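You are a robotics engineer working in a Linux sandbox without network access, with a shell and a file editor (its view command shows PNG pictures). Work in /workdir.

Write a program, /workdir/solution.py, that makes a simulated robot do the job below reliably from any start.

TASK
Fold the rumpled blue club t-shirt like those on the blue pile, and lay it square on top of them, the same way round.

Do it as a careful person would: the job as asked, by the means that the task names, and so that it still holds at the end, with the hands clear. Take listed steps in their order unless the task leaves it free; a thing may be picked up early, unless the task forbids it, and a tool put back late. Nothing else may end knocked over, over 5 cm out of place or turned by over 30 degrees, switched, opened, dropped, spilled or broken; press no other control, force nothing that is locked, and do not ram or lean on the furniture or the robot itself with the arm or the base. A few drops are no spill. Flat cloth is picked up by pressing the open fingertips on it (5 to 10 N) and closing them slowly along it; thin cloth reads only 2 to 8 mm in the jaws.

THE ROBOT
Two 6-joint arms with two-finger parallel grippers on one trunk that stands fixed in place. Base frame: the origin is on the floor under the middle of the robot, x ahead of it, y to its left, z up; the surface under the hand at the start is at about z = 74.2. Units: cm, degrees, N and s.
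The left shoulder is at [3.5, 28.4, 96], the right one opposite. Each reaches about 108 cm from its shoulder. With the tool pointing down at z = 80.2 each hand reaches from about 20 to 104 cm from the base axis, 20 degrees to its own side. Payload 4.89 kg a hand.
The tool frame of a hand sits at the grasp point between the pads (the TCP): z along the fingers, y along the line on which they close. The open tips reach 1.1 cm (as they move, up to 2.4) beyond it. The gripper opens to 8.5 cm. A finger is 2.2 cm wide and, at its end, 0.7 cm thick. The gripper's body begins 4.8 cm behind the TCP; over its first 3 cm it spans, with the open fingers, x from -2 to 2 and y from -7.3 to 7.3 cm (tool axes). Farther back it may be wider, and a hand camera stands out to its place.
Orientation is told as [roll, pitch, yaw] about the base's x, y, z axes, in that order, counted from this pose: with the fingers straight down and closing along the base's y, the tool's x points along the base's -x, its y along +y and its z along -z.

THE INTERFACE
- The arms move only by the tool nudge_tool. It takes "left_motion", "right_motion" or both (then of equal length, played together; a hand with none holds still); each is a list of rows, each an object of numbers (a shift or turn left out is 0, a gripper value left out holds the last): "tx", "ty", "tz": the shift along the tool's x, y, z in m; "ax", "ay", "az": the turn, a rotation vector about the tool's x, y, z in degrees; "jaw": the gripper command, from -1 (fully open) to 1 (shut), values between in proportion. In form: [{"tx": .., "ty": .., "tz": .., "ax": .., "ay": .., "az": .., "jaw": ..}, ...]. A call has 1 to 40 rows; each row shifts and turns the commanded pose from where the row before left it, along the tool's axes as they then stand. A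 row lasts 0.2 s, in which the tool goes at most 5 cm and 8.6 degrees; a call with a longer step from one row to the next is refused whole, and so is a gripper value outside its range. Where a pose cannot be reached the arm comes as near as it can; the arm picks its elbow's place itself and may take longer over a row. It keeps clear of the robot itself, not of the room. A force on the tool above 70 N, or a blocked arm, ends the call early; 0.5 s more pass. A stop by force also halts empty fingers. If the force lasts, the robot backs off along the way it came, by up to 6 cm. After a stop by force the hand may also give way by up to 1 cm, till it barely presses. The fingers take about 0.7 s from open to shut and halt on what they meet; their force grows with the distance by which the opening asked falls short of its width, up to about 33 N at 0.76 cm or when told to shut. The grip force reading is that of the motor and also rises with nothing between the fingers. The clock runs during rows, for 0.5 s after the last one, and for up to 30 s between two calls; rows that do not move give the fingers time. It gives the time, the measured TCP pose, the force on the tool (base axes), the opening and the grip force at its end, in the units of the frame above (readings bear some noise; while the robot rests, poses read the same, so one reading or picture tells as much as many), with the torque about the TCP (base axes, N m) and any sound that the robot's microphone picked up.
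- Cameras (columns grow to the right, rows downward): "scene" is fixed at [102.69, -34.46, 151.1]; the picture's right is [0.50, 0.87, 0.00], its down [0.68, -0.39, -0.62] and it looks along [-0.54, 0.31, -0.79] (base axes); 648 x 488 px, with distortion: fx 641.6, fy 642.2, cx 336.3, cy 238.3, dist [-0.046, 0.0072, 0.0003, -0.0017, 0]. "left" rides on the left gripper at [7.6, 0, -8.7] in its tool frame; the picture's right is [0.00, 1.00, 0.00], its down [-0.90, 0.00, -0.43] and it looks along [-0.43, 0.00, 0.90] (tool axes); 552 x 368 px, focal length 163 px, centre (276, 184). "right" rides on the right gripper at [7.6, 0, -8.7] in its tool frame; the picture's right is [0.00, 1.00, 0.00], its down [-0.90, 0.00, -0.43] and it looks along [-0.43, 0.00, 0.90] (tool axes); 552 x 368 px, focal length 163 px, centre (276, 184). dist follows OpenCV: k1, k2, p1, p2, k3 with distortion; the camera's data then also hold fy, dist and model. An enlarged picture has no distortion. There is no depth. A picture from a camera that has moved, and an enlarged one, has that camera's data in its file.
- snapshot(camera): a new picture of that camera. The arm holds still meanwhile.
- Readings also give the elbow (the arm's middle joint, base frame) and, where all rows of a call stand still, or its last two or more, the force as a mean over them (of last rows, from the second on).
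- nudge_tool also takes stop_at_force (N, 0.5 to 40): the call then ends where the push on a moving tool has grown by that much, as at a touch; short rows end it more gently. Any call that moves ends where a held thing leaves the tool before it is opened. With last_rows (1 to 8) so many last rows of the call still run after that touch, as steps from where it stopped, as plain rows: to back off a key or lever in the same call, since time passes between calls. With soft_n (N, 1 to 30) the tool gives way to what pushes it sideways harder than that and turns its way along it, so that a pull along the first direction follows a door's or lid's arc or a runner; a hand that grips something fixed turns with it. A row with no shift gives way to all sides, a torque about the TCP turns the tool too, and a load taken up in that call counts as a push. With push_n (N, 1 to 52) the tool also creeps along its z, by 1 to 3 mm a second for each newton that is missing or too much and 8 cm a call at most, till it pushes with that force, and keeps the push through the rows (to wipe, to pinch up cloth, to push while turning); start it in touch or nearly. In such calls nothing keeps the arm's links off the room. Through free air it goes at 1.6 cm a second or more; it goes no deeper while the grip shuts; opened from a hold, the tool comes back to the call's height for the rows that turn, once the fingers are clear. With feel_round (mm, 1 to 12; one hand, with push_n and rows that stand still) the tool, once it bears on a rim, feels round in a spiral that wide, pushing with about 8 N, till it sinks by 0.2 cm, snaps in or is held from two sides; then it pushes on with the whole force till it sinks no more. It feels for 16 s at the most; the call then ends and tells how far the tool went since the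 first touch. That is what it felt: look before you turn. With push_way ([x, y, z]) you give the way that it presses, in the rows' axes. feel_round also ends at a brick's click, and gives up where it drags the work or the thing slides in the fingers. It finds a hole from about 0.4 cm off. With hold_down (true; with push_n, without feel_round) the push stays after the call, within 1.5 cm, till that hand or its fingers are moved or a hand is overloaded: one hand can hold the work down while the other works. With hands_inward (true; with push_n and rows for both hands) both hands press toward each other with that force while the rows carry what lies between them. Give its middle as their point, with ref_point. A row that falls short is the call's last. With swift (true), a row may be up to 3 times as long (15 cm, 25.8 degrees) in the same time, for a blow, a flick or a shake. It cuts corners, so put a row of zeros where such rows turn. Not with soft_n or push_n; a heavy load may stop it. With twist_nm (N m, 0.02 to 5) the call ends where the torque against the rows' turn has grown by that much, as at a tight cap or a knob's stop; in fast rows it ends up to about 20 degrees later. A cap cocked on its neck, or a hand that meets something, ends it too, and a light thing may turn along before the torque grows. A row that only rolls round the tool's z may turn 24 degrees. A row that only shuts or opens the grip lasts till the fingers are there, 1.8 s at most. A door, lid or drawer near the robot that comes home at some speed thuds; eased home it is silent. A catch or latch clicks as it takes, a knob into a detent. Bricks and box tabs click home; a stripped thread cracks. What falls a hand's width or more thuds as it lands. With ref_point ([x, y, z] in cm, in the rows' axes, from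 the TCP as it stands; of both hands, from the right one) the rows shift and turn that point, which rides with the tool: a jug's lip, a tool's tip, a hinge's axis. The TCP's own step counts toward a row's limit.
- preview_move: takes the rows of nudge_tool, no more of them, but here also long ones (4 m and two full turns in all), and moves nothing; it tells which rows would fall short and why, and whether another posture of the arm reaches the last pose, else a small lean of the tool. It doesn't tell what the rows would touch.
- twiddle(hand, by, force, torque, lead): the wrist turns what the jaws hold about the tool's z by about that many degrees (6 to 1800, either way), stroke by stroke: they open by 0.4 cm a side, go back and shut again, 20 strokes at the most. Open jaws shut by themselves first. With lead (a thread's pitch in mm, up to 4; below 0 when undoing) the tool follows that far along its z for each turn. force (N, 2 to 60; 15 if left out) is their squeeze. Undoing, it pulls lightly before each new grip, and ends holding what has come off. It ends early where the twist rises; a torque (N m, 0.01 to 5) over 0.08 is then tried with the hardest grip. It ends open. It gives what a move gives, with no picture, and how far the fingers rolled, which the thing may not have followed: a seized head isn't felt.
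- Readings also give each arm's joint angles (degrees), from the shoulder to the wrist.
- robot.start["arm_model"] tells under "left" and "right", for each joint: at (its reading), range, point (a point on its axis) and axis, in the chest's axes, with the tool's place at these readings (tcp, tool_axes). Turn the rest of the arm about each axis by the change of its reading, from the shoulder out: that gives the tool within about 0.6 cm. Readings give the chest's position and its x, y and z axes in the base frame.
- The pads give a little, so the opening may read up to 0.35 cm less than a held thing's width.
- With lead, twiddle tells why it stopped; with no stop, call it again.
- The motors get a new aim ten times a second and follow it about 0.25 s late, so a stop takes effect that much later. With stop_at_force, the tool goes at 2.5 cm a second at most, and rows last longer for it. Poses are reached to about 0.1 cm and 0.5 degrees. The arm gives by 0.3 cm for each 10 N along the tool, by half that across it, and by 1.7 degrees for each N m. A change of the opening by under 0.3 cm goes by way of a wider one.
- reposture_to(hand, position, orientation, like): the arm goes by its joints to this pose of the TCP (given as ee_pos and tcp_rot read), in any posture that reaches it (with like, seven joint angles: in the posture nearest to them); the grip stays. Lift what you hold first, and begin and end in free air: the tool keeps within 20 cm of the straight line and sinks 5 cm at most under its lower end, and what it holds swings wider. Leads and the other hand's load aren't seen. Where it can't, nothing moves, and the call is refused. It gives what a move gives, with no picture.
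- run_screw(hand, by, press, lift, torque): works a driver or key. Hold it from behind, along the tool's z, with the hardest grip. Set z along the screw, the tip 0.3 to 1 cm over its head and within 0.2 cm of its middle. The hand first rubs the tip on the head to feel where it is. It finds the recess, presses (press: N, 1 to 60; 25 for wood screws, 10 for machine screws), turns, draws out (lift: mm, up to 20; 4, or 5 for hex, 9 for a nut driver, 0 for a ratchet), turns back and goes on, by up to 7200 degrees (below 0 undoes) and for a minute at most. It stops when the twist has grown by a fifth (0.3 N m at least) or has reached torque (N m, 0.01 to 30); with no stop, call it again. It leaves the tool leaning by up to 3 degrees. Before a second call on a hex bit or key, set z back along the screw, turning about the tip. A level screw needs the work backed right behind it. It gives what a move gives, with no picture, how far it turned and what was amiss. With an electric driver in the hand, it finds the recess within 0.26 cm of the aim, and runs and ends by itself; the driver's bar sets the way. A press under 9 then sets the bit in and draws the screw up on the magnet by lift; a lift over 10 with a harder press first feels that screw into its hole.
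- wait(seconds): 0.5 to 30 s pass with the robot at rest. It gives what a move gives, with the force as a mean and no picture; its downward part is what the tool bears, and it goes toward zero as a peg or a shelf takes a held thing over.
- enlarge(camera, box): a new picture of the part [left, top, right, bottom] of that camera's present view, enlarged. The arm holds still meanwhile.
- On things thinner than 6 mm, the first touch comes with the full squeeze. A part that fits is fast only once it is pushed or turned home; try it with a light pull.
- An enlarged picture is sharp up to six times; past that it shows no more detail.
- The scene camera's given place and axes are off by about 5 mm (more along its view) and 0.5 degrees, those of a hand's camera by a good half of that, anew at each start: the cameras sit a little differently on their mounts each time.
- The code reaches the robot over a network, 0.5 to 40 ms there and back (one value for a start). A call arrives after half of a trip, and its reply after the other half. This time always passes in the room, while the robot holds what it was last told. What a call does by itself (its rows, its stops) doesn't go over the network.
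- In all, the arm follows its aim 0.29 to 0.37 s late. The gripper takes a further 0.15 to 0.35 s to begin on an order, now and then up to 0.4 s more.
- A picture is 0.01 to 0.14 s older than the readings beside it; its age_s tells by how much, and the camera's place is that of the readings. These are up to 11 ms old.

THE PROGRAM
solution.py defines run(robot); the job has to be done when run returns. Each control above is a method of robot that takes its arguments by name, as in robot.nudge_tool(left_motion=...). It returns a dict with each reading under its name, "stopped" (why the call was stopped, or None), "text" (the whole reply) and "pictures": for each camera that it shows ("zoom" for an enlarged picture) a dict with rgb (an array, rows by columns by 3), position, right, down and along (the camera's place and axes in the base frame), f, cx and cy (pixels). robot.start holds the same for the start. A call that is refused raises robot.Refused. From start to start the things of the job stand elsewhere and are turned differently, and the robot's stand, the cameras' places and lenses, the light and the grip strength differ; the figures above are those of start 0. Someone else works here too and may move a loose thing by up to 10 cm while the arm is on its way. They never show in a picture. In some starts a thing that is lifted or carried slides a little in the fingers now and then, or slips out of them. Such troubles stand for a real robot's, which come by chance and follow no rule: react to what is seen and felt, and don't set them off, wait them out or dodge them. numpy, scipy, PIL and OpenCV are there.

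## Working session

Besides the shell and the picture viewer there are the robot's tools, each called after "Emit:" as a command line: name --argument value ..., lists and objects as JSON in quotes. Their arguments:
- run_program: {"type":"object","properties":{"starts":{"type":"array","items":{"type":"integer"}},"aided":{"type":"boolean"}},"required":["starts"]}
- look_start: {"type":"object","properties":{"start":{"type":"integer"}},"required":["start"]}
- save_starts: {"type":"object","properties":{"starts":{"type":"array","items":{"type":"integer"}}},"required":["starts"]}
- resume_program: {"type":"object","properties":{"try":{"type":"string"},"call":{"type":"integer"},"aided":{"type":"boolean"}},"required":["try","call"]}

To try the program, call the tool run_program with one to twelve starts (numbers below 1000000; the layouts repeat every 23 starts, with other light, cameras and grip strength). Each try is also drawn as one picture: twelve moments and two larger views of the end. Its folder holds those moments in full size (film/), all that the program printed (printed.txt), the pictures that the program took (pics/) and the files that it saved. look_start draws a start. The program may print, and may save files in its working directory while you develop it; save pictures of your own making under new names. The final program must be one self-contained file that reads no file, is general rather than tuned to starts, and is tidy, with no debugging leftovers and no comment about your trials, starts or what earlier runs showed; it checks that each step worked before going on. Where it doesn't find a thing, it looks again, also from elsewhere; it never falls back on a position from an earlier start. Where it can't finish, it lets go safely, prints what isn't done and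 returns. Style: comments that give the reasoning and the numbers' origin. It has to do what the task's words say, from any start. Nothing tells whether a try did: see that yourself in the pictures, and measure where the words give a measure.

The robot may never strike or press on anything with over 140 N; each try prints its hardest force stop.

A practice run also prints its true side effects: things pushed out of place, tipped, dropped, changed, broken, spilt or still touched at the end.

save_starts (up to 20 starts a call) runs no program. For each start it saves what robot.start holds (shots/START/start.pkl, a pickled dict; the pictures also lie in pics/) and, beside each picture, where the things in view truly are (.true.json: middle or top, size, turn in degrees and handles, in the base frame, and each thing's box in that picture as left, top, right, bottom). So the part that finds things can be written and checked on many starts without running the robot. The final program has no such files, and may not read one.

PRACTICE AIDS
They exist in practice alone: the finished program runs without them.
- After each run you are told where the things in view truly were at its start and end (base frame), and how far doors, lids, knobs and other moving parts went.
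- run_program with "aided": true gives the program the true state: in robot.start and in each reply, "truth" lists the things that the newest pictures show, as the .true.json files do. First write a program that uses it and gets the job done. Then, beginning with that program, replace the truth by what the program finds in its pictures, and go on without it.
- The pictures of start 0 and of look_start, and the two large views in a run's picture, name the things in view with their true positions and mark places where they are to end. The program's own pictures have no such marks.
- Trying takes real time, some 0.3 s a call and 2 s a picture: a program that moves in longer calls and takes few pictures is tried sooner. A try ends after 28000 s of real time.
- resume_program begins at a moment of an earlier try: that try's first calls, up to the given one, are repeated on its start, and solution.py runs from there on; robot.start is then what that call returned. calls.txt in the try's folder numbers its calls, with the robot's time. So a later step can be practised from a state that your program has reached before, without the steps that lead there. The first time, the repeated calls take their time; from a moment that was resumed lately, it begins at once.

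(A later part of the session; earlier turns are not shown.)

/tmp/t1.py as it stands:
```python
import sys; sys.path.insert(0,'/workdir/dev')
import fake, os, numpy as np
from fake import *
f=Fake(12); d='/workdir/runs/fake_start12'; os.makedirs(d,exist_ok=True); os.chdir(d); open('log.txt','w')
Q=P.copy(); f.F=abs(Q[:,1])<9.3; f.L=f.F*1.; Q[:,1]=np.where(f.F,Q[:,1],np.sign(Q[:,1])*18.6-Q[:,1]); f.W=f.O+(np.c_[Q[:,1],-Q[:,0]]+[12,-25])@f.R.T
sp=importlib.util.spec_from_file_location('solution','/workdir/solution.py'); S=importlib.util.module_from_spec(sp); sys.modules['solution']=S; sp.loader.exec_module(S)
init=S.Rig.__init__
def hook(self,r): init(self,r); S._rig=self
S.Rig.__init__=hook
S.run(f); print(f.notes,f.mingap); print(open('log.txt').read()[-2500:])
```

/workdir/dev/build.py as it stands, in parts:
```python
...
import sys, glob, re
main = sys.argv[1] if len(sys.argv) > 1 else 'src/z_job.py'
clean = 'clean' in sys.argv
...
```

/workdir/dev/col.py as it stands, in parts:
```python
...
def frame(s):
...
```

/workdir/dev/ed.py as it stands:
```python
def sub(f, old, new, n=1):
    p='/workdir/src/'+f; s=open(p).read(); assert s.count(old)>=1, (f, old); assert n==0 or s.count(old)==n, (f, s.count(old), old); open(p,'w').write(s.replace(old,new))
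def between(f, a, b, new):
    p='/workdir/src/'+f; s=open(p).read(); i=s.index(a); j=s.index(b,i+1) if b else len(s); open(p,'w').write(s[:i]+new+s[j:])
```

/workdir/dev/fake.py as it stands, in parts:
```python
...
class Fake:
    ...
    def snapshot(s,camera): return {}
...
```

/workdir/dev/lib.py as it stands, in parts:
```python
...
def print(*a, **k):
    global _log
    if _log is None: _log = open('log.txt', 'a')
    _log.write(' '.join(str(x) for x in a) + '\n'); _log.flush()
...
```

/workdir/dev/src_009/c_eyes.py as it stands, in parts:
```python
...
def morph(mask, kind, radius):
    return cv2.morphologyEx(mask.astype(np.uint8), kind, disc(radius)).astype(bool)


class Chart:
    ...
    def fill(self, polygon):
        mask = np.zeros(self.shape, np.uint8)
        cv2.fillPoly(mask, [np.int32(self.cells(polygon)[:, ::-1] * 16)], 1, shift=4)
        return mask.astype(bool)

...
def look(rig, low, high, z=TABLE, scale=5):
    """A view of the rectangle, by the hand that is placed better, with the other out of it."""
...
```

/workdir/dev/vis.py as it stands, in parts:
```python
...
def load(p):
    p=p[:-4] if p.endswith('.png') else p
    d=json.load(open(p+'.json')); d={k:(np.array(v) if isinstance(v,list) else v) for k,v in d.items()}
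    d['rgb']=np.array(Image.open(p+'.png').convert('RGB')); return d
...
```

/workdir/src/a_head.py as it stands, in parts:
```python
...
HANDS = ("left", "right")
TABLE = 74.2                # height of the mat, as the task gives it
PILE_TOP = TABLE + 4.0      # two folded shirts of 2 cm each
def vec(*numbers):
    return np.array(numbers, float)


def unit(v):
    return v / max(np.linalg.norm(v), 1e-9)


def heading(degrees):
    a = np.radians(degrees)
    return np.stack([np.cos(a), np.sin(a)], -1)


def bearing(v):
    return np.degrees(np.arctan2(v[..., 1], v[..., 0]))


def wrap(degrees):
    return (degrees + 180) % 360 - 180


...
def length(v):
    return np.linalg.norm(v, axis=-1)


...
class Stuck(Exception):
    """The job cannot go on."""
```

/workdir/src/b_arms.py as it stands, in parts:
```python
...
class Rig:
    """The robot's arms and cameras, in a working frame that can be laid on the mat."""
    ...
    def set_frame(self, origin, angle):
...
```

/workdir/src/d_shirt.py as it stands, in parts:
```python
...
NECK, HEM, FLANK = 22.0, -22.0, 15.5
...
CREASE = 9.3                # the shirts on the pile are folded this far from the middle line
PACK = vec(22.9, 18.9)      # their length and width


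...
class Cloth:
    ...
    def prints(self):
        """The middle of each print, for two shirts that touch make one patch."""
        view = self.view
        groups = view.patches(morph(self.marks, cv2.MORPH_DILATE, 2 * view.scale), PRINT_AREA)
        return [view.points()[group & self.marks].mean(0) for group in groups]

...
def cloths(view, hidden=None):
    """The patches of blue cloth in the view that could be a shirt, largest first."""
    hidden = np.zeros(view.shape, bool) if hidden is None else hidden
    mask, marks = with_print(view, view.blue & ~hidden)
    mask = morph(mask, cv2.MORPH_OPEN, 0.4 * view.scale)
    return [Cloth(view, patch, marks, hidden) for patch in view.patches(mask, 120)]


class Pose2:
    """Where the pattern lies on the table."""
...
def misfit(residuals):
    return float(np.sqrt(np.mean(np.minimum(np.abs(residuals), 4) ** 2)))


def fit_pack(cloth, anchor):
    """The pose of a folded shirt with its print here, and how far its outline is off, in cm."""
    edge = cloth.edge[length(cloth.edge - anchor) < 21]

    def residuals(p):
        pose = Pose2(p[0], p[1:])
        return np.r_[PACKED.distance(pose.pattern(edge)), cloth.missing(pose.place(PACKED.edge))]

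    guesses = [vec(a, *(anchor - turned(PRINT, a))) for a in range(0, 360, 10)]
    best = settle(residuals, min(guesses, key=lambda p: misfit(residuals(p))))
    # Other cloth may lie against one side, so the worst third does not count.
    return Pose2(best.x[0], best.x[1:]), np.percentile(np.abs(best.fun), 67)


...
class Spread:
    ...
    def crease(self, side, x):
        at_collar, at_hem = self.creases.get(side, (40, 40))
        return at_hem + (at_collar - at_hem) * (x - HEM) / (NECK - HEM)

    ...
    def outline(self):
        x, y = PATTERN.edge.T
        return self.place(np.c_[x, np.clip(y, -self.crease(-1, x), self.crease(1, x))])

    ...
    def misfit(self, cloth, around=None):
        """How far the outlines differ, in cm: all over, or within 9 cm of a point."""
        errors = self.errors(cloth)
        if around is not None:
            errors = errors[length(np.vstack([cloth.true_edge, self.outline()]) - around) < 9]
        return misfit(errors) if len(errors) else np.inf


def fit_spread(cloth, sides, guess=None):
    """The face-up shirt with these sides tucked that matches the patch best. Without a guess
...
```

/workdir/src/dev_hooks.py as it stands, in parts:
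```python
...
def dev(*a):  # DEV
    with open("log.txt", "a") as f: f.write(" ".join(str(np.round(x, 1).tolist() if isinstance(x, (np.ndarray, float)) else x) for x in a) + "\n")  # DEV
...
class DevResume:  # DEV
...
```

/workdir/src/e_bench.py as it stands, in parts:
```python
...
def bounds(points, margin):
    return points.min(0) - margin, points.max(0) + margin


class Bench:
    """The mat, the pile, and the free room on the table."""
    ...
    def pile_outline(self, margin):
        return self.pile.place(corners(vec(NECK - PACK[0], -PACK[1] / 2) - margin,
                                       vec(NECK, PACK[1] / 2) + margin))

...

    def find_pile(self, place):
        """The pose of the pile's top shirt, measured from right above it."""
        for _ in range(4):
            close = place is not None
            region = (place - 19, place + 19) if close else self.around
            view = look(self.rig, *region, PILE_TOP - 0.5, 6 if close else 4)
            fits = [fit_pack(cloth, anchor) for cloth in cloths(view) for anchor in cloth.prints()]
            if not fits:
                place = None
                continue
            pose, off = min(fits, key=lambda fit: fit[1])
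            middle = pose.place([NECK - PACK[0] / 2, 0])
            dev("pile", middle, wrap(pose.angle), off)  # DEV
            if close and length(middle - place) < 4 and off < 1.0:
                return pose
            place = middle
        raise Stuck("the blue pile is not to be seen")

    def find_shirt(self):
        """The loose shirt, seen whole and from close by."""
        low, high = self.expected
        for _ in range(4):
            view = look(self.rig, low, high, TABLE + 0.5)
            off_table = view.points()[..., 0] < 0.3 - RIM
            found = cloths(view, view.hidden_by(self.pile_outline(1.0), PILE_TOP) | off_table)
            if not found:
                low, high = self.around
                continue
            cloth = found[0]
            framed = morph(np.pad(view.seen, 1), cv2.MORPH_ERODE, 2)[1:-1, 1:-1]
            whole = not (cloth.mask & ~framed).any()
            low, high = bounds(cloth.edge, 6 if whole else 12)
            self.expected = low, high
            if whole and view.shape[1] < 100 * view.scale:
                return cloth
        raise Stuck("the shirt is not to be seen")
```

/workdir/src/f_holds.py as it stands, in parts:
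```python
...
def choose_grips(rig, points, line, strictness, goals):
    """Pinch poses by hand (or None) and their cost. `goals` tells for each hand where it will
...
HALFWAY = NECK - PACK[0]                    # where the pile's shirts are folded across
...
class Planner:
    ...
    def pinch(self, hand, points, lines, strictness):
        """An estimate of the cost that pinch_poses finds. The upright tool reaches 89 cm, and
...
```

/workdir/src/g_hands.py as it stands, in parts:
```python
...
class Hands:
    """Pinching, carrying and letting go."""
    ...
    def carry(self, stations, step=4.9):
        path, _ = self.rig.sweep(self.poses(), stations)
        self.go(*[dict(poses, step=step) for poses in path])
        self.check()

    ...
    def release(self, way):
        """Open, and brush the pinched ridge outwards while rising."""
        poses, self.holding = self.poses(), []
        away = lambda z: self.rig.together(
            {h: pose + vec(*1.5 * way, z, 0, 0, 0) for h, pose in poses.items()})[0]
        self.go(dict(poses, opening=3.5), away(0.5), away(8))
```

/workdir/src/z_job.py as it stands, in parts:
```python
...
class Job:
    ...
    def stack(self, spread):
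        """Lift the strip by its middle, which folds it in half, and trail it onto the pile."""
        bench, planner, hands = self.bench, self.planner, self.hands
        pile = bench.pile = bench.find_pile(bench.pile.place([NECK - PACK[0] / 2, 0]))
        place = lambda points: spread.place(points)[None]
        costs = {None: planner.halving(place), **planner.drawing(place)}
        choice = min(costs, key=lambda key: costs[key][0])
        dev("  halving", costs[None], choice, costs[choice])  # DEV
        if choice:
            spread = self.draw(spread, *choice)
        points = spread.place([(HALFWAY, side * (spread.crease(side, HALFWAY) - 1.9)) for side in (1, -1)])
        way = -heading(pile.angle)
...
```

View /workdir/dev/m.png

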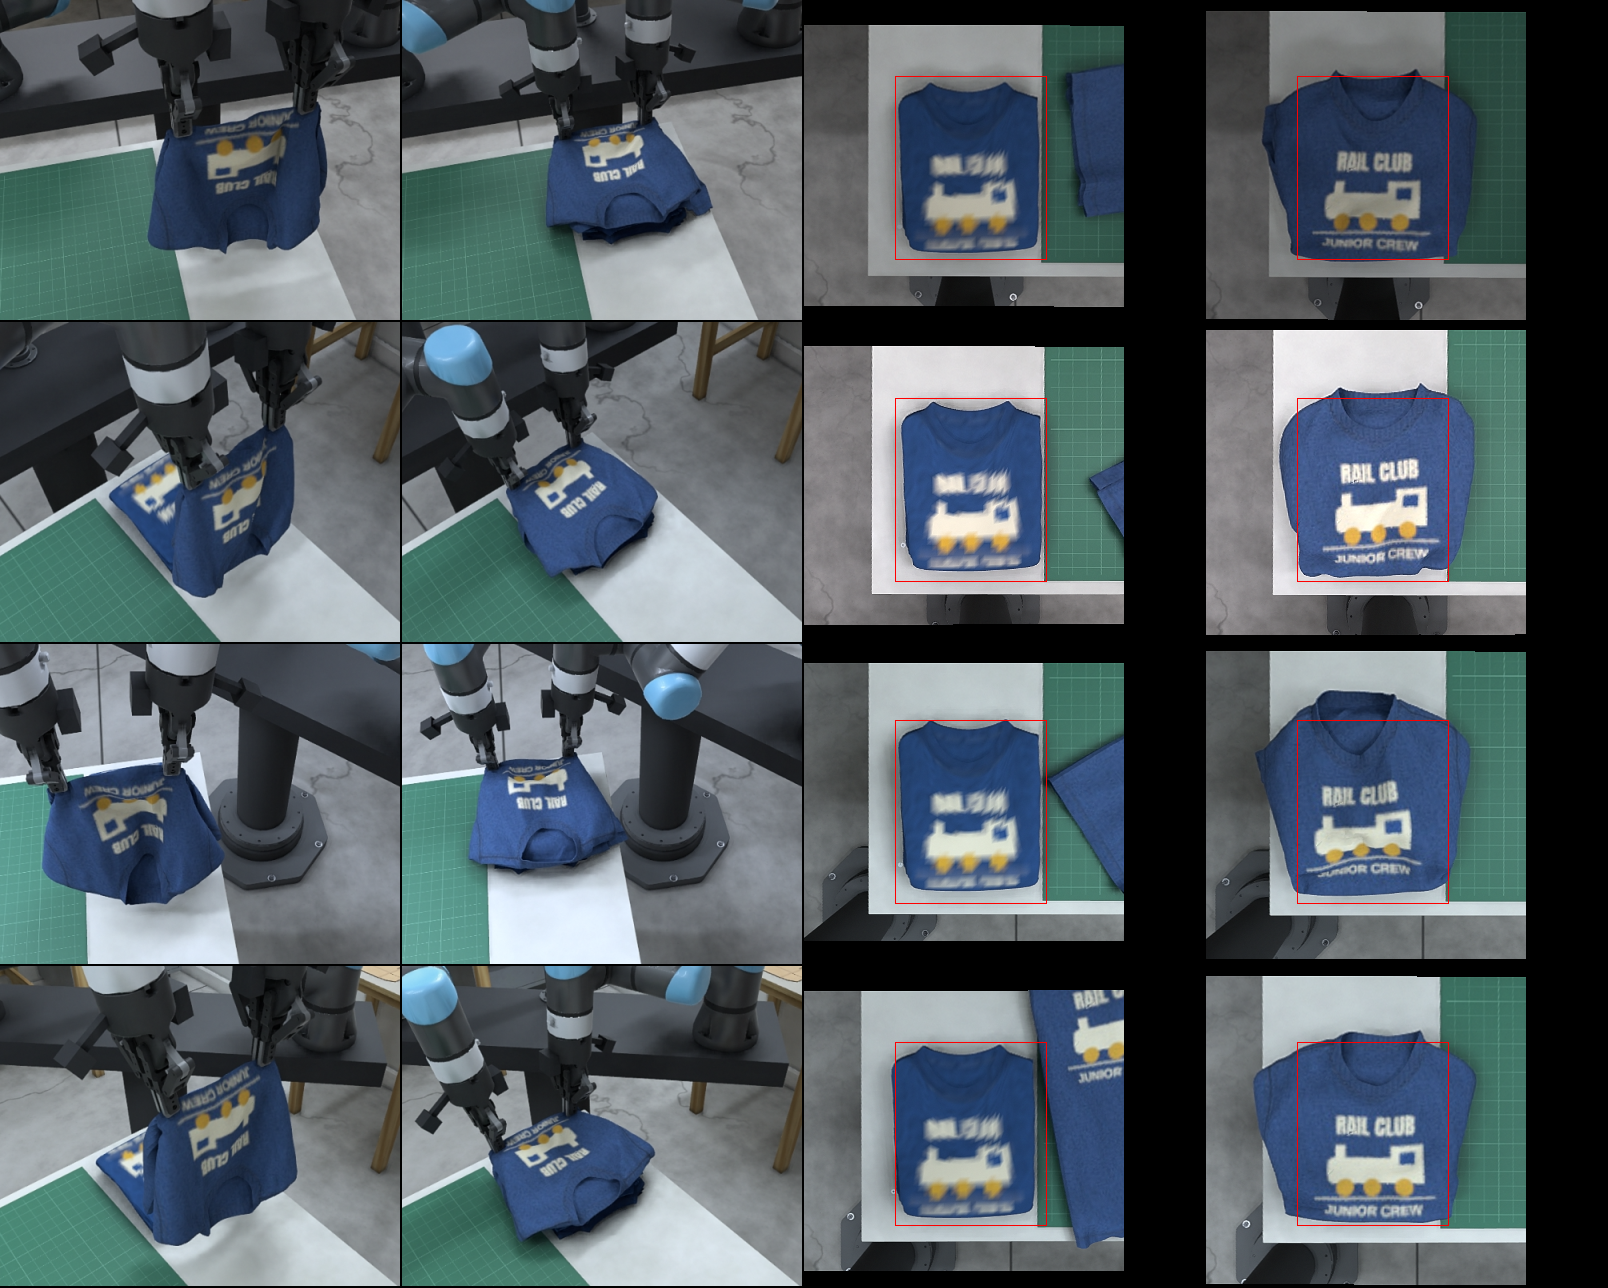

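```bash
cd /workdir; cat > /tmp/e7.py <<'EOF'
import sys; sys.path.insert(0,'/workdir/dev')
from ed import *
between('e_bench.py','    def find_pile(self, place):','    def find_shirt','''    def find_pile(self, place, loose=None):
        """The pose of the pile's top shirt, measured from right above it. `loose` is the
        outline of the shirt to be folded, which may touch the pile."""
        for _ in range(5):
            close = place is not None
            region = (place - 19, place + 19) if close else self.around
            # A folded shirt's outline is that of its rounded sides, halfway up.
            view = look(self.rig, *region, PILE_TOP - 1.2, 6 if close else 4)
            hidden = None
            if loose is not None:
                shrink = (view.eye[2] - view.z) / (view.eye[2] - TABLE)
                hidden = morph(view.fill(view.eye[:2] + (loose - view.eye[:2]) * shrink),
                               cv2.MORPH_DILATE, 1.2 * view.scale)
            fits = [fit_pack(cloth, anchor) for cloth in cloths(view, hidden) for anchor in cloth.prints()]
            pose, off = min(fits, key=lambda fit: fit[1], default=(None, np.inf))
            middle = pose.place(PACK_MIDDLE) if off < 2.5 else None
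            dev("pile", middle, pose and wrap(pose.angle), off)  # DEV
            if close and off < 1.0 and length(middle - place) < 4:
                return pose
            place = middle
        raise Stuck("the blue pile is not to be seen")

''')
sub('e_bench.py','[NECK - PACK[0] / 2, 0]','PACK_MIDDLE')
sub('d_shirt.py','''PACK = vec(22.9, 18.9)      # their length and width
''','''PACK = vec(22.7, 18.6)      # their length and width
PACK_MIDDLE = vec(NECK - PACK[0] / 2, 0)
''')
sub('d_shirt.py','edge = cloth.edge[length(cloth.edge - anchor) < 21]','edge = cloth.true_edge[length(cloth.true_edge - anchor) < 21]')
sub('z_job.py','bench.find_pile(bench.pile.place([NECK - PACK[0] / 2, 0]))','bench.find_pile(bench.pile.place(PACK_MIDDLE), spread.outline())')
EOF
python3 /tmp/e7.py; cat > dev/x_stack.py <<'EOF'
def run(robot):
    import json, sys
    sys.path.insert(0, '/workdir/dev'); here = os.getcwd(); import col; os.chdir('/workdir'); O, Rm, h = col.frame(START % 23); os.chdir(here)
    X = json.load(open('/workdir/dev/x.json'))
    rig = Rig(DevResume(robot)); hands = Hands(rig); rig.set_frame(O, bearing(Rm[:, 0]))
    bench = Bench.__new__(Bench); bench.rig = rig; bench.pile = pile = Pose2(1, [2.2, 9.9]); bench.around = vec(-5, -70), vec(60, 32); bench.expected = vec(-4, -45), vec(50, 12)
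    for a in rig.arms.values(): a.ground = bench.ground
    cloth = bench.find_shirt(); spread = fit_spread(cloth, (1, -1)); dev(spread.p, spread.misfit(cloth))
    pile = bench.pile = bench.find_pile(pile.place(PACK_MIDDLE), spread.outline())
    x = HALFWAY; mid = (spread.crease(1, x) - spread.crease(-1, x)) / 2
    pts = spread.place([(x, mid + X['y']), (x, mid - X['y'])])
    turn = wrap(pile.angle - spread.angle); way = -heading(pile.angle); end = pile.place([x + 1, 0])
    goals = {h: (pile.place([x, s * X['y']]), turn) for h, s in zip(HANDS, (1, -1))}
    grips, cost = choose_grips(rig, dict(left=pts[0], right=pts[1]), unit(pts[0] - pts[1]), 20, goals)
    dev(grips, cost, pts, turn)
    hands.pinch(grips, X['open'])
    span = 2 * X['y'] + X['more']
    hands.carry([(hands.middle(), TABLE + 28, 0, span), (end - 24 * way, PILE_TOP + 25, turn, None)], 3.5); robot.snapshot(camera="scene")
    hands.carry([(end - b * way, PILE_TOP + z, 0, None) for b, z in X['path']], 3); robot.snapshot(camera="scene")
    hands.release(way)
    look(rig, *bounds(bench.pile_outline(0), 9), PILE_TOP + 1.0, 8)
EOF
echo '{"y":5.3,"open":2.6,"more":0,"path":[[23,21],[6,5.5],[0,1.5]]}' > dev/x.json; python3 dev/build.py dev/x_stack.py; sed -i 's/+\[12,-25\])/+[12,-24])/' /tmp/t1.py; python3 /tmp/t1.py | cut -c1-200 | tail -12;  tail -14 runs/012_start19/calls.txt | tr '\n' ';'
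cat > /tmp/t2.py <<'EOF'
import sys; sys.path.insert(0,'/workdir/dev')
from off import *
for s,n in ((7,15),(10,12),(3,14),(19,12),(0,3),(2,3)):
  for z in (77.6,77,76.5):
    v=view(f'runs/012_start{s}/v{n:02d}.pkl',z=z); print(s,z,[(round(S.wrap(p.angle),1),p.place(S.PACK_MIDDLE).round(1).tolist(),round(o,2)) for p,o in (S.fit_pack(c,a) for c in S.cloths(v) for a in c.prints())])
EOF
python3 /tmp/t2.py | sed 's/np.float64//g'
```

```text
1426 lines
        -21.75504337,  -12.31738966]), 'right': array([  7.12100385, -23.26996346,  74.391013  ,  -0.48209083,
         9.99964602,  -0.08413973])} 6.1 [[17.3, -23.4], [6.7, -23.3]] 90.4
   [  10.0 real     0] n=20    | l [16.7, -23.7, 84.7, -150.5, -25.2, -16.3] err 0.0 F [0.0, 0.0, 0.0] w2.6 g0 | r [7.1, -23.3, 84.4, -0.5, 10.0, -0.1] err 0.0 F [0.0, 0.0, 0.0] w2.6 g0
   [  11.3 real     0] n=4    | l [16.7, -23.7, 75.3, -150.5, -21.8, -12.3] err 0.0 F [0.0, 0.0, 0.0] w2.6 g0 | r [7.1, -23.3, 75.0, -0.5, 10.0, -0.1] err 0.0 F [0.0, 0.0, 0.0] w2.6 g0
   [  12.8 real     0] n=5 {'push_n': 6.5}   | l [16.7, -23.7, 75.3, -150.5, -21.8, -12.3] err 0.0 F [0.0, 0.0, 0.0] w0.4 g0 | r [7.1, -23.3, 75.0, -0.5, 10.0, -0.1] err 0.0 F [0.0, 0.0, 0.0] w0.4 g0
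   [  13.7 real     0] n=2    | l [16.7, -23.7, 76.7, -150.5, -21.8, -12.3] err 0.0 F [0.0, 0.0, 0.0] w0.4 g0 | r [7.1, -23.3, 76.4, -0.5, 10.0, -0.1] err 0.0 F [0.0, 0.0, 0.0] w0.4 g0
   [  19.4 real     1] n=26    | l [26.9, 15.3, 103.2, -60.1, 9.3, -17.7] err 0.0 F [0.0, 0.0, 0.0] w0.4 g0 | r [26.5, 4.7, 103.2, 89.9, 0.0, 10.0] err 0.0 F [0.0, 0.0, 0.0] w0.4 g0
   [  22.5 real     1] n=13    | l [2.9, 15.4, 79.7, -60.1, 9.3, -17.7] err 0.0 F [0.0, 0.0, 0.0] w0.4 g0 | r [2.5, 4.8, 79.7, 89.9, 0.0, 10.0] err 0.0 F [0.0, 0.0, 0.0] w0.4 g0
   [  23.8 real     1] n=4    | l [1.4, 15.4, 87.7, -60.1, 9.3, -17.7] err 0.0 F [0.0, 0.0, 0.0] w3.5 g0 | r [1.0, 4.8, 87.7, 89.9, 0.0, 10.0] err 0.0 F [0.0, 0.0, 0.0] w3.5 g0
   [  27.5 real     1] n=16    | l [44.5, 59.1, 108.0, -45.0, 0.0, 0.0] err 0.0 F [0.0, 0.0, 0.0] w3.5 g0 | r [19.8, 10.1, 104.2, 0.0, -4.0, -0.0] err 0.0 F [0.0, 0.0, 0.0] w3.5 g0
view 4 eye [13.0, 10.1, 115.8]

62 163.4 s nudge_tool;63 163.4 s enlarge;64 168.2 s nudge_tool;65 169.7 s nudge_tool;66 172.8 s nudge_tool;67 173.9 s nudge_tool;68 177.8 s nudge_tool;69 177.8 s snapshot;70 181.2 s nudge_tool;71 181.2 s snapshot;72 183.3 s nudge_tool;73 188.0 s nudge_tool;74 188.1 s enlarge;75 191.3 s nudge_tool;7 77.6 [((1.2), [13.2, 10.0], (0.58))]
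7 77 [((1.2), [13.2, 10.0], (0.43))]
7 76.5 [((1.2), [13.1, 10.1], (0.31))]
10 77.6 [((1.4), [13.6, 9.8], (0.69))]
10 77 [((1.2), [13.6, 9.8], (0.52))]
10 76.5 [((1.5), [13.6, 9.8], (0.38))]
3 77.6 [((1.3), [14.0, 10.0], (0.55))]
3 77 [((1.2), [13.9, 10.0], (0.43))]
3 76.5 [((1.3), [13.9, 10.0], (0.28))]
19 77.6 [((1.1), [13.4, 10.7], (0.4))]
19 77 [((1.3), [13.4, 10.7], (0.25)), ((-172.0), [20.1, -8.9], (0.27))]
19 76.5 [((1.3), [13.4, 10.7], (0.16))]
0 77.6 [((1.1), [13.6, 10.3], (0.65))]
0 77 [((1.3), [13.6, 10.3], (0.52))]
0 76.5 [((1.4), [13.5, 10.3], (0.4))]
2 77.6 [((1.2), [13.3, 10.3], (0.66))]
2 77 [((1.0), [13.2, 10.3], (0.51))]
2 76.5 [((1.2), [13.2, 10.3], (0.38))]
```

```bash
cd /workdir; ls; ls src dev; wc -l src/*.py; cat dev/x.json; cat dev/x_stack.py
```

```text
dev
pics
runs
shots
solution.py
src
start0
dev:
__pycache__
build.py
col.py
ed.py
exp.py
fake.py
grid.py
last.py
lib.py
m.png
m1.png
m2.png
mont.py
off.py
reach.py
sheet.py
sheet0.png
sheet1.png
sheet2.png
sheet3.png
sheet4.png
src_009
steps.sh
t.py
t_plan.py
t_show.py
t_spread.py
vis.py
x.json
x_gap.py
x_stack.py
x_survey.py

src:
a_head.py
b_arms.py
c_eyes.py
d_shirt.py
dev_hooks.py
e_bench.py
f_holds.py
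g_hands.py
z_job.py
   64 src/a_head.py
  345 src/b_arms.py
  152 src/c_eyes.py
  332 src/d_shirt.py
   17 src/dev_hooks.py
  120 src/e_bench.py
  282 src/f_holds.py
   77 src/g_hands.py
  351 src/z_job.py
 1740 total
{"y":5.3,"open":2.6,"more":0,"path":[[23,21],[6,5.5],[0,1.5]]}
def run(robot):
    import json, sys
    sys.path.insert(0, '/workdir/dev'); here = os.getcwd(); import col; os.chdir('/workdir'); O, Rm, h = col.frame(START % 23); os.chdir(here)
    X = json.load(open('/workdir/dev/x.json'))
    rig = Rig(DevResume(robot)); hands = Hands(rig); rig.set_frame(O, bearing(Rm[:, 0]))
    bench = Bench.__new__(Bench); bench.rig = rig; bench.pile = pile = Pose2(1, [2.2, 9.9]); bench.around = vec(-5, -70), vec(60, 32); bench.expected = vec(-4, -45), vec(50, 12)
    for a in rig.arms.values(): a.ground = bench.ground
    cloth = bench.find_shirt(); spread = fit_spread(cloth, (1, -1)); dev(spread.p, spread.misfit(cloth))
    pile = bench.pile = bench.find_pile(pile.place(PACK_MIDDLE), spread.outline())
    x = HALFWAY; mid = (spread.crease(1, x) - spread.crease(-1, x)) / 2
    pts = spread.place([(x, mid + X['y']), (x, mid - X['y'])])
    turn = wrap(pile.angle - spread.angle); way = -heading(pile.angle); end = pile.place([x + 1, 0])
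    goals = {h: (pile.place([x, s * X['y']]), turn) for h, s in zip(HANDS, (1, -1))}
    grips, cost = choose_grips(rig, dict(left=pts[0], right=pts[1]), unit(pts[0] - pts[1]), 20, goals)
    dev(grips, cost, pts, turn)
    hands.pinch(grips, X['open'])
    span = 2 * X['y'] + X['more']
    hands.carry([(hands.middle(), TABLE + 28, 0, span), (end - 24 * way, PILE_TOP + 25, turn, None)], 3.5); robot.snapshot(camera="scene")
    hands.carry([(end - b * way, PILE_TOP + z, 0, None) for b, z in X['path']], 3); robot.snapshot(camera="scene")
    hands.release(way)
    look(rig, *bounds(bench.pile_outline(0), 9), PILE_TOP + 1.0, 8)
```

```bash
cd /workdir; cat src/z_job.py
```

```text
# ---------------------------------------------------------------- the job

MOST_STEPS = 40
MOST_STEPS = 11  # DEV
# A way to take the shirt in both hands: its own cost, the two places (the left hand's first),
# the lays that may follow, and the hands' distance once the cloth is taut.
Hold = collections.namedtuple("Hold", "cost points lays span")


def landmark(cloth, fold, point):
    """Where to pinch this point of a folded pattern, and whether another layer is in the way
    (0: no, 1: one lies beneath, 2: one lies on top or the point is not found)."""
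    place = fold.where(point)
    rim = np.abs(fold.beyond(point)) < 4        # at the fold's end both layers are the same spot
    out = unit(place - fold.where(0.9 * point))
    near = cloth.near(place, 6)
    if not len(near):
        return place, 2
    clearance = fold.clearance(point)[0]
    if rim or clearance > -2.5 or cloth.distance(place)[0] > -1:
        corner = near[np.argmax(near @ out - 0.5 * np.abs((near - place) @ across(out)))]
        place = cloth.near(corner, 3.4).mean(0)
    if rim or clearance > 1:
        return place, 0
    return place, 1 if (fold.beyond(point) > 0) == fold.flap_on_top else 2


def crease_ends(cloth, spread, side):
    """The two places to pinch for this side's crease, 2 cm within the cloth's real ends."""
    x = np.arange(HEM - 4, NECK + 4, 0.2)
    y = np.full_like(x, CREASE)
    if len(spread.creases) == 1:    # make up for half of the first crease's error, for the width
        y = CREASE + 0.5 * (CREASE - spread.crease(-side, x))
    line = spread.place(np.c_[x, side * y])
    within = np.flatnonzero(cloth.distance(line) < 0)
    return line[[within[-1] - 10, within[0] + 10]] if len(within) > 100 else None


def is_neat(cloth, spread):
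    """Flat, with nothing sticking out, and creased about where the pile's shirts are."""
    creases = np.array([spread.crease(side, np.array([-18, 0, 18])) for side in spread.creases])
    return (spread.misfit(cloth) < 0.8 and spread.errors(cloth).max() < 3 and spread.pleat < 3
            and np.abs(creases - CREASE).max() < 2.2
            and np.abs(creases.mean(0) - CREASE).max() * len(creases) < 2.4)


class Job:
    """Each step begins with a fresh look, so a shirt that has slipped, been moved or fallen
    badly is simply taken up again from the state that it is in."""

    def __init__(self, robot):
        self.rig = Rig(robot)
        self.hands = Hands(self.rig)
        self.library = FoldLibrary()
        self.bench = self.planner = None
        self.steps = []
        self.tucked = ()        # the sides that should be lying tucked under
        self.chance = np.random.default_rng(0)

    def run(self):
        self.bench = Bench(self.rig)
        self.planner = Planner(self.bench)
        cloth = self.bench.heap
        for _ in range(MOST_STEPS):
            try:
                if self.step(cloth or self.bench.find_shirt()):
                    return
            except Mishap as mishap:
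                dev("MISHAP", mishap)  # DEV
                self.steps.append("mishap")
                self.recover()
            cloth = None
        self.bench.find_shirt()  # DEV
        raise Stuck("the shirt would not lie as it should")

    def step(self, cloth):
        """Do the most advanced thing that the shirt's state allows. True when all is done."""
        spread = fit_spread(cloth, self.tucked)
        neat = spread and self.tucked and is_neat(cloth, spread)
        dev_state(cloth, spread, None, neat)  # DEV
        if neat and len(self.tucked) == 2 and self.tries("stack") < 3:
            return self.stack(spread)
        if neat and len(self.tucked) == 1 and self.tries("tuck") < 3 and self.tuck(cloth, spread):
            return False
        if spread and self.tries("crease") < 3 and self.take_crease(cloth, spread):
            return False
        folds = fit_fold(cloth, self.library) if cloth.area > 620 and len(self.tucked) < 2 else []
        fold = folds[0] if folds and folds[0].misfit + folds[0].doubt < 1.55 else None
        dev_state(cloth, spread, folds, neat)  # DEV
        if fold and self.tries("flank") < 4 and self.take_flank(cloth, fold):
            return False
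        if self.steps[-1:] == ["corner"] or self.steps[-3:] == ["corner", "ends", "mishap"]:
            if not self.tries("ends") or cloth.area < 700:
                if self.take_ends(cloth):
                    return False
        self.take_corner(cloth, spread if spread and spread.misfit(cloth) < 1.2 else None, fold)
        return False

    def tries(self, name):
        """How often this step was begun since the shirt last hung from one corner."""
        return list(itertools.takewhile(lambda step: step != "corner", self.steps[::-1])).count(name)

    def whim(self):
        """A random cost that grows with recent mishaps, so that they are not simply repeated."""
        return self.chance.uniform(0, 6 * self.steps[-4:].count("mishap"))

    def begin(self, name, grips, opening, outline):
        self.steps.append(name)
        dev("STEP", name, *[x for h in grips for x in (h, grips[h])])  # DEV
        self.hands.pinch(grips, opening)
        self.bench.expected = bounds(outline, 6)

    def recover(self):
        """After a mishap, set down whatever is still held."""
        rig, hands = self.rig, self.hands
        for _ in range(3):
            try:
                high = [h for h in hands.holding if rig.width(h) >= HELD
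                        and rig.aim[h][2] > self.bench.ground(rig.aim[h][:2]) + 5]
                if high:
                    hand = min(high, key=lambda h: self.planner.cone_lays(h).costs.min())
                    hands.keep(hand)
                    self.steps.append("corner")
                    self.trail_alone(hand)
                elif hands.holding:
                    hands.release(vec(0, 0))
                return
            except Mishap as mishap:
                dev("MISHAP again", mishap)  # DEV
                continue
        raise Stuck("the arms are blocked")

    def take_corner(self, cloth, spread, fold):
        """Hang the shirt from one corner, which shakes out any tangle, and trail it."""
        options = [(-40 * sharp + self.chance.uniform(0, self.steps.count("corner")), point)
                   for _, point, sharp in cloth.tips()]
        for side in (1, -1):    # a hem corner is best: the opposite cuff then hangs lowest
            if spread and side not in spread.creases:
                options.append((-30, spread.place(CORNER * [1, side])))
            elif fold:
                point, hidden = landmark(cloth, fold, CORNER * [1, side])
                options.append((10 * hidden - 25, point))
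        best = np.inf, None
        for (cost, point), hand in itertools.product(options, HANDS):
            lays = self.planner.cone_lays(hand)
            cost += lays.costs.min() + self.whim()
            if cost < best[0] and point[0] > 1.2 - RIM and cloth.distance(point)[0] < 0:
                grips, strain = choose_grips(self.rig, {hand: point}, vec(1, 0), 0,
                                             {hand: (lays.ends[np.argmin(lays.costs)], 0)})
                best = min(best, (cost + strain, grips), key=lambda option: option[0])
        if best[1] is None:
            raise Stuck("the shirt is out of reach")
        self.begin("corner", best[1], 3.5, cloth.edge)
        self.trail_alone(*best[1])

    def trail_alone(self, hand):
        lays, here = self.planner.cone_lays(hand), self.hands.middle()
        lay = lays.some(np.argmin(lays.costs + length(lays.before(CONE) - here) / 100))
        self.tucked = ()
        self.bench.expected = bounds(lay.place(grid([0, CONE + 4], [-11, 11])), 6)
        stations = lay.stations(CONE, 0, None)
        self.hands.carry([(0.8 * here + 0.2 * stations[0][0], TABLE + 38, 0, None), *stations])
        self.hands.release(lay.ways)

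    def take_ends(self, cloth):
        """Take the trailed shirt by its two ends. Between two opposite corners it hangs with a
        single fold, which can be recognised."""
        holds = [Hold(-length(a[0] - b[0]) - 15 * (a[2] + b[2]), np.array([a[1], b[1]]),
                      self.planner.ends_lays(sense), ENDS_SPAN)
                 for a, b in itertools.permutations(cloth.tips(), 2) for sense in (1, -1)
                 if length(a[0] - b[0]) > 28]
        return self.rehang("ends", holds, LOOSE, DIAGONAL + 2, 53)

    def take_flank(self, cloth, fold):
        """Hold the shirt by the cuff and the hem corner of one side. No cloth lies beyond that
        line, so it hangs in one layer and can be laid flat, either side up."""
        holds = []
        for side in (1, -1):
            points, hidden = zip(*(landmark(cloth, fold, point) for point in flank_hold(side)))
            if max(hidden) < 2 and length(points[0] - points[1]) > 20:
                true_side = side if fold.face_up else -side
                holds += [Hold(8 * sum(hidden) + (0 if up else 6), np.array(points)[::order],
                               self.planner.flank_lays(true_side, order, up), length(CUFF - CORNER))
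                          for order in (1, -1) for up in (True, False)]
        return self.rehang("flank", holds, LOOSE, FROM_FLANK, 38)

    def take_crease(self, cloth, spread):
        """Hang the face-up shirt from the line of its first crease. That draws out any pleat,
        and as it is trailed down again the flap comes to lie underneath."""
        holds, sides = [], {}
        for side in {1, -1} - set(spread.creases):
            points = crease_ends(cloth, spread, side)
            if points is None or spread.misfit(cloth) > 2.1:
                continue
            doubt = np.array([spread.misfit(cloth, point) for point in points])
            for order in (1, -1) if doubt.max() < 1.0 else ():
                lays = self.planner.crease_lays(side, order)
                holds.append(Hold(15 * np.maximum(doubt - 0.4, 0).sum(), points[::order], lays,
                                  length(np.diff(crease_hold(1), axis=0))[0]))
                sides[lays] = side
        hold = self.rehang("crease", holds, STRICT, FROM_CREASE, 40)
        if hold:
            self.tucked = (sides[hold.lays],)
        return hold

    def lift(self, here, lay, depth, turn, span):
        """Stations from the table to the end of a lay; at the second the shirt hangs free."""
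        over = (here + lay.before(depth / 2)) / 2
        return [(over, TABLE + 0.8 * depth, turn / 2, None), *lay.stations(depth, turn, span)]

    def rehang(self, name, holds, strictness, depth, widest):
        """Take the best of these holds, lift the shirt, stretch it and trail it down again.
        Returns that hold, or None if none is within reach."""
        planner, hands = self.planner, self.hands
        options = []
        for hold in holds:
            if hold.points[:, 0].min() > 1.2 - RIM:
                pinch = planner.pair(hold.points[None], strictness)[0]
                costs = (hold.lays.costs + hold.cost + self.whim()
                         + planner.turn_cost(hold.points[0] - hold.points[1], hold.lays.lines))
                options += [(costs[k] + min(pinch, 15), costs[k], hold, hold.lays.some(k))
                            for k in np.argsort(costs)[:2]]
        best = np.inf, None
        for estimate, cost, hold, lay in sorted(options, key=lambda option: option[0])[:10]:
            if estimate < best[0] - 1:
                turn = planner.turn(hold.points[0] - hold.points[1], lay.lines)
                grips, strain = self.try_out(hold.points, strictness, self.lift(
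                    hold.points.mean(0), lay, depth, turn, hold.span))
                dev("  option", name, hold.points, "own", float(hold.cost), "lay", lay.costs, lay.ends, bearing(lay.ways), "turn", turn, "estimate", estimate - cost, "strain", strain)  # DEV
                if cost + strain < best[0] and strain < 45:
                    best = cost + strain, (grips, hold, lay)
        if best[1] is None:
            return None
        grips, hold, lay = best[1]
        self.begin(name, grips, 3.0, lay.place(grid([-2, depth + 2], [-26, 26])))
        self.tucked = ()
        stations = lambda: self.lift(hands.middle(), lay, depth, planner.turn(hands.bar(), lay.lines), None)
        hands.carry(stations()[:2])
        hands.stretch(widest)
        hands.carry(stations()[2:])
        hands.release(lay.ways)
        return hold

    def try_out(self, points, strictness, stations):
        """The grips for two points and the cost of going on through the stations, in thought."""
        line = points[0] - points[1]
        end, _, turn, span = stations[-1]
        spoke = turned(unit(line), turn) * (span or length(line)) / 2
        grips, cost = choose_grips(self.rig, dict(zip(HANDS, points)), line, strictness,
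                                   dict(left=(end + spoke, turn), right=(end - spoke, turn)))
        try:
            return grips, cost + (self.rig.sweep(grips, stations)[1] if grips else 0)
        except Mishap:
            return None, np.inf

    def tuck(self, cloth, spread):
        """Lift the second side by its crease line just until its flap hangs, and trail it back."""
        side = -self.tucked[0]
        points = crease_ends(cloth, spread, side)
        if points is None or points[:, 0].min() < 1.2 - RIM:
            return False
        out = turned(vec(0, side), spread.angle)
        arc = [(points.mean(0) - back * out, TABLE + height, 0, None) for back, height in ARC]
        grips, cost = min((self.try_out(points[::order], STRICT, arc) for order in (1, -1)),
                          key=lambda option: option[1])
        dev("  option tuck", points, cost)  # DEV
        if cost > 30:
            return False
        self.begin("tuck", grips, 2.6, spread.outline())
        self.tucked = (1, -1)
        self.hands.carry(arc, step=3.5)
        self.hands.release(out)
        return True

    def draw(self, spread, shift, order):
        """Draw the strip lengthwise by one end, and find it again."""
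        along = heading(spread.angle) * shift
        points = np.array([spread.place([x, np.sign(y) * (spread.crease(np.sign(y), x) - 1.9)])
                           for x, y in end_hold(shift)[::order]])
        end = points.mean(0) + along
        floor = self.bench.ground(points + along).max()
        stations = [(points.mean(0), floor + 3, 0, None), (end, floor + 3, 0, None), (end, floor + 1.5, 0, None)]
        grips, cost = self.try_out(points, LOOSE, stations)
        dev("  option draw", points, shift, cost)  # DEV
        if not grips:
            raise Mishap("the strip is out of reach")
        self.begin("draw", grips, 2.6, spread.outline() + along)
        self.hands.carry(stations, step=3)
        self.hands.release(unit(along))
        guess = Spread(spread.p + vec(0, *along, *[0] * 7), (1, -1))
        cloth = self.bench.find_shirt()
        spread = fit_spread(cloth, (1, -1), guess)
        dev_state(cloth, spread, None, is_neat(cloth, spread))  # DEV
        if spread.misfit(cloth) > 1.2:
            raise Mishap("the strip has come undone")
        return spread

    def stack(self, spread):
        """Lift the strip by its middle, which folds it in half, and trail it onto the pile."""
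        bench, planner, hands = self.bench, self.planner, self.hands
        pile = bench.pile = bench.find_pile(bench.pile.place(PACK_MIDDLE), spread.outline())
        place = lambda points: spread.place(points)[None]
        costs = {None: planner.halving(place), **planner.drawing(place)}
        choice = min(costs, key=lambda key: costs[key][0])
        dev("  halving", costs[None], choice, costs[choice])  # DEV
        if choice:
            spread = self.draw(spread, *choice)
        points = spread.place([(HALFWAY, side * (spread.crease(side, HALFWAY) - 1.9)) for side in (1, -1)])
        way = -heading(pile.angle)
        lay = Lays(pile.place([HALFWAY + 1, 0]), way, -1, 0)
        turn = planner.turn(points[0] - points[1], lay.lines)
        stations = [(points.mean(0), TABLE + 28, 0, None)] + [
            (lay.before(back), PILE_TOP + height, turn, None)
            for back, height in ((24, 25), (23, 21), (6, 5.5), (0, 1.5))]
        grips, cost = self.try_out(points, STRICT, stations)
        dev("  option stack", points, cost)  # DEV
        if not grips:
            self.steps.append("stack")
            return False
        self.begin("stack", grips, 2.6, bench.pile_outline(0))
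        self.tucked = ()
        hands.carry(stations[:2], step=3.5)
        self.rig.robot.snapshot(camera="scene")  # DEV
        hands.carry([(end, z, 0, None) for end, z, _, _ in stations[2:]], step=3)
        self.rig.robot.snapshot(camera="scene")  # DEV
        hands.release(way)
        look(self.rig, *bounds(bench.pile_outline(0), 9), PILE_TOP + 1, 8)
        self.rig.travel({h: self.rig.idle(h) for h in HANDS})
        return True


def dev_state(cloth, spread, folds, neat):  # DEV
    v = cloth.view; im = np.ascontiguousarray(v.rgb[::-1, ::-1, ::-1])  # DEV
    px = lambda p: np.int32(np.array(v.shape)[::-1] - 1 - v.cells(p)[:, ::-1])  # DEV
    text = f"A{cloth.area:.0f} P{cloth.print_area:.0f}"  # DEV
    if folds: text += f" fold {folds[0].misfit:.2f}+{folds[0].doubt:.1f} up{folds[0].face_up:d}"  # DEV
    if spread: text += f" m{spread.misfit(cloth):.2f} x{spread.errors(cloth).max():.1f} p{spread.pleat:.1f} b{spread.bend:.0f} " + " ".join(str(c.round(1)) for c in spread.creases.values()) + " neat" * bool(neat)  # DEV
    if folds:  # DEV
        for q, t in zip(px(folds[0].where(PATTERN.edge)), (folds[0].beyond(PATTERN.edge) > 0) == folds[0].flap_on_top): cv2.circle(im, tuple(q), 1, (0, 255, 255) if t else (60, 60, 255), -1)  # DEV
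    elif spread:  # DEV
        for q in px(spread.outline())[::2]: cv2.circle(im, tuple(q), 1, (0, 255, 0), -1)  # DEV
    cv2.imwrite(f"s{_n[0]:02d}.png", im); dev("STATE", _n[0], text)  # DEV


def run(robot):
    robot = DevResume(robot)  # DEV
    job = Job(robot)
    try:
        job.run()
    except (Stuck, Mishap) as trouble:
        print("Not done:", trouble)
```

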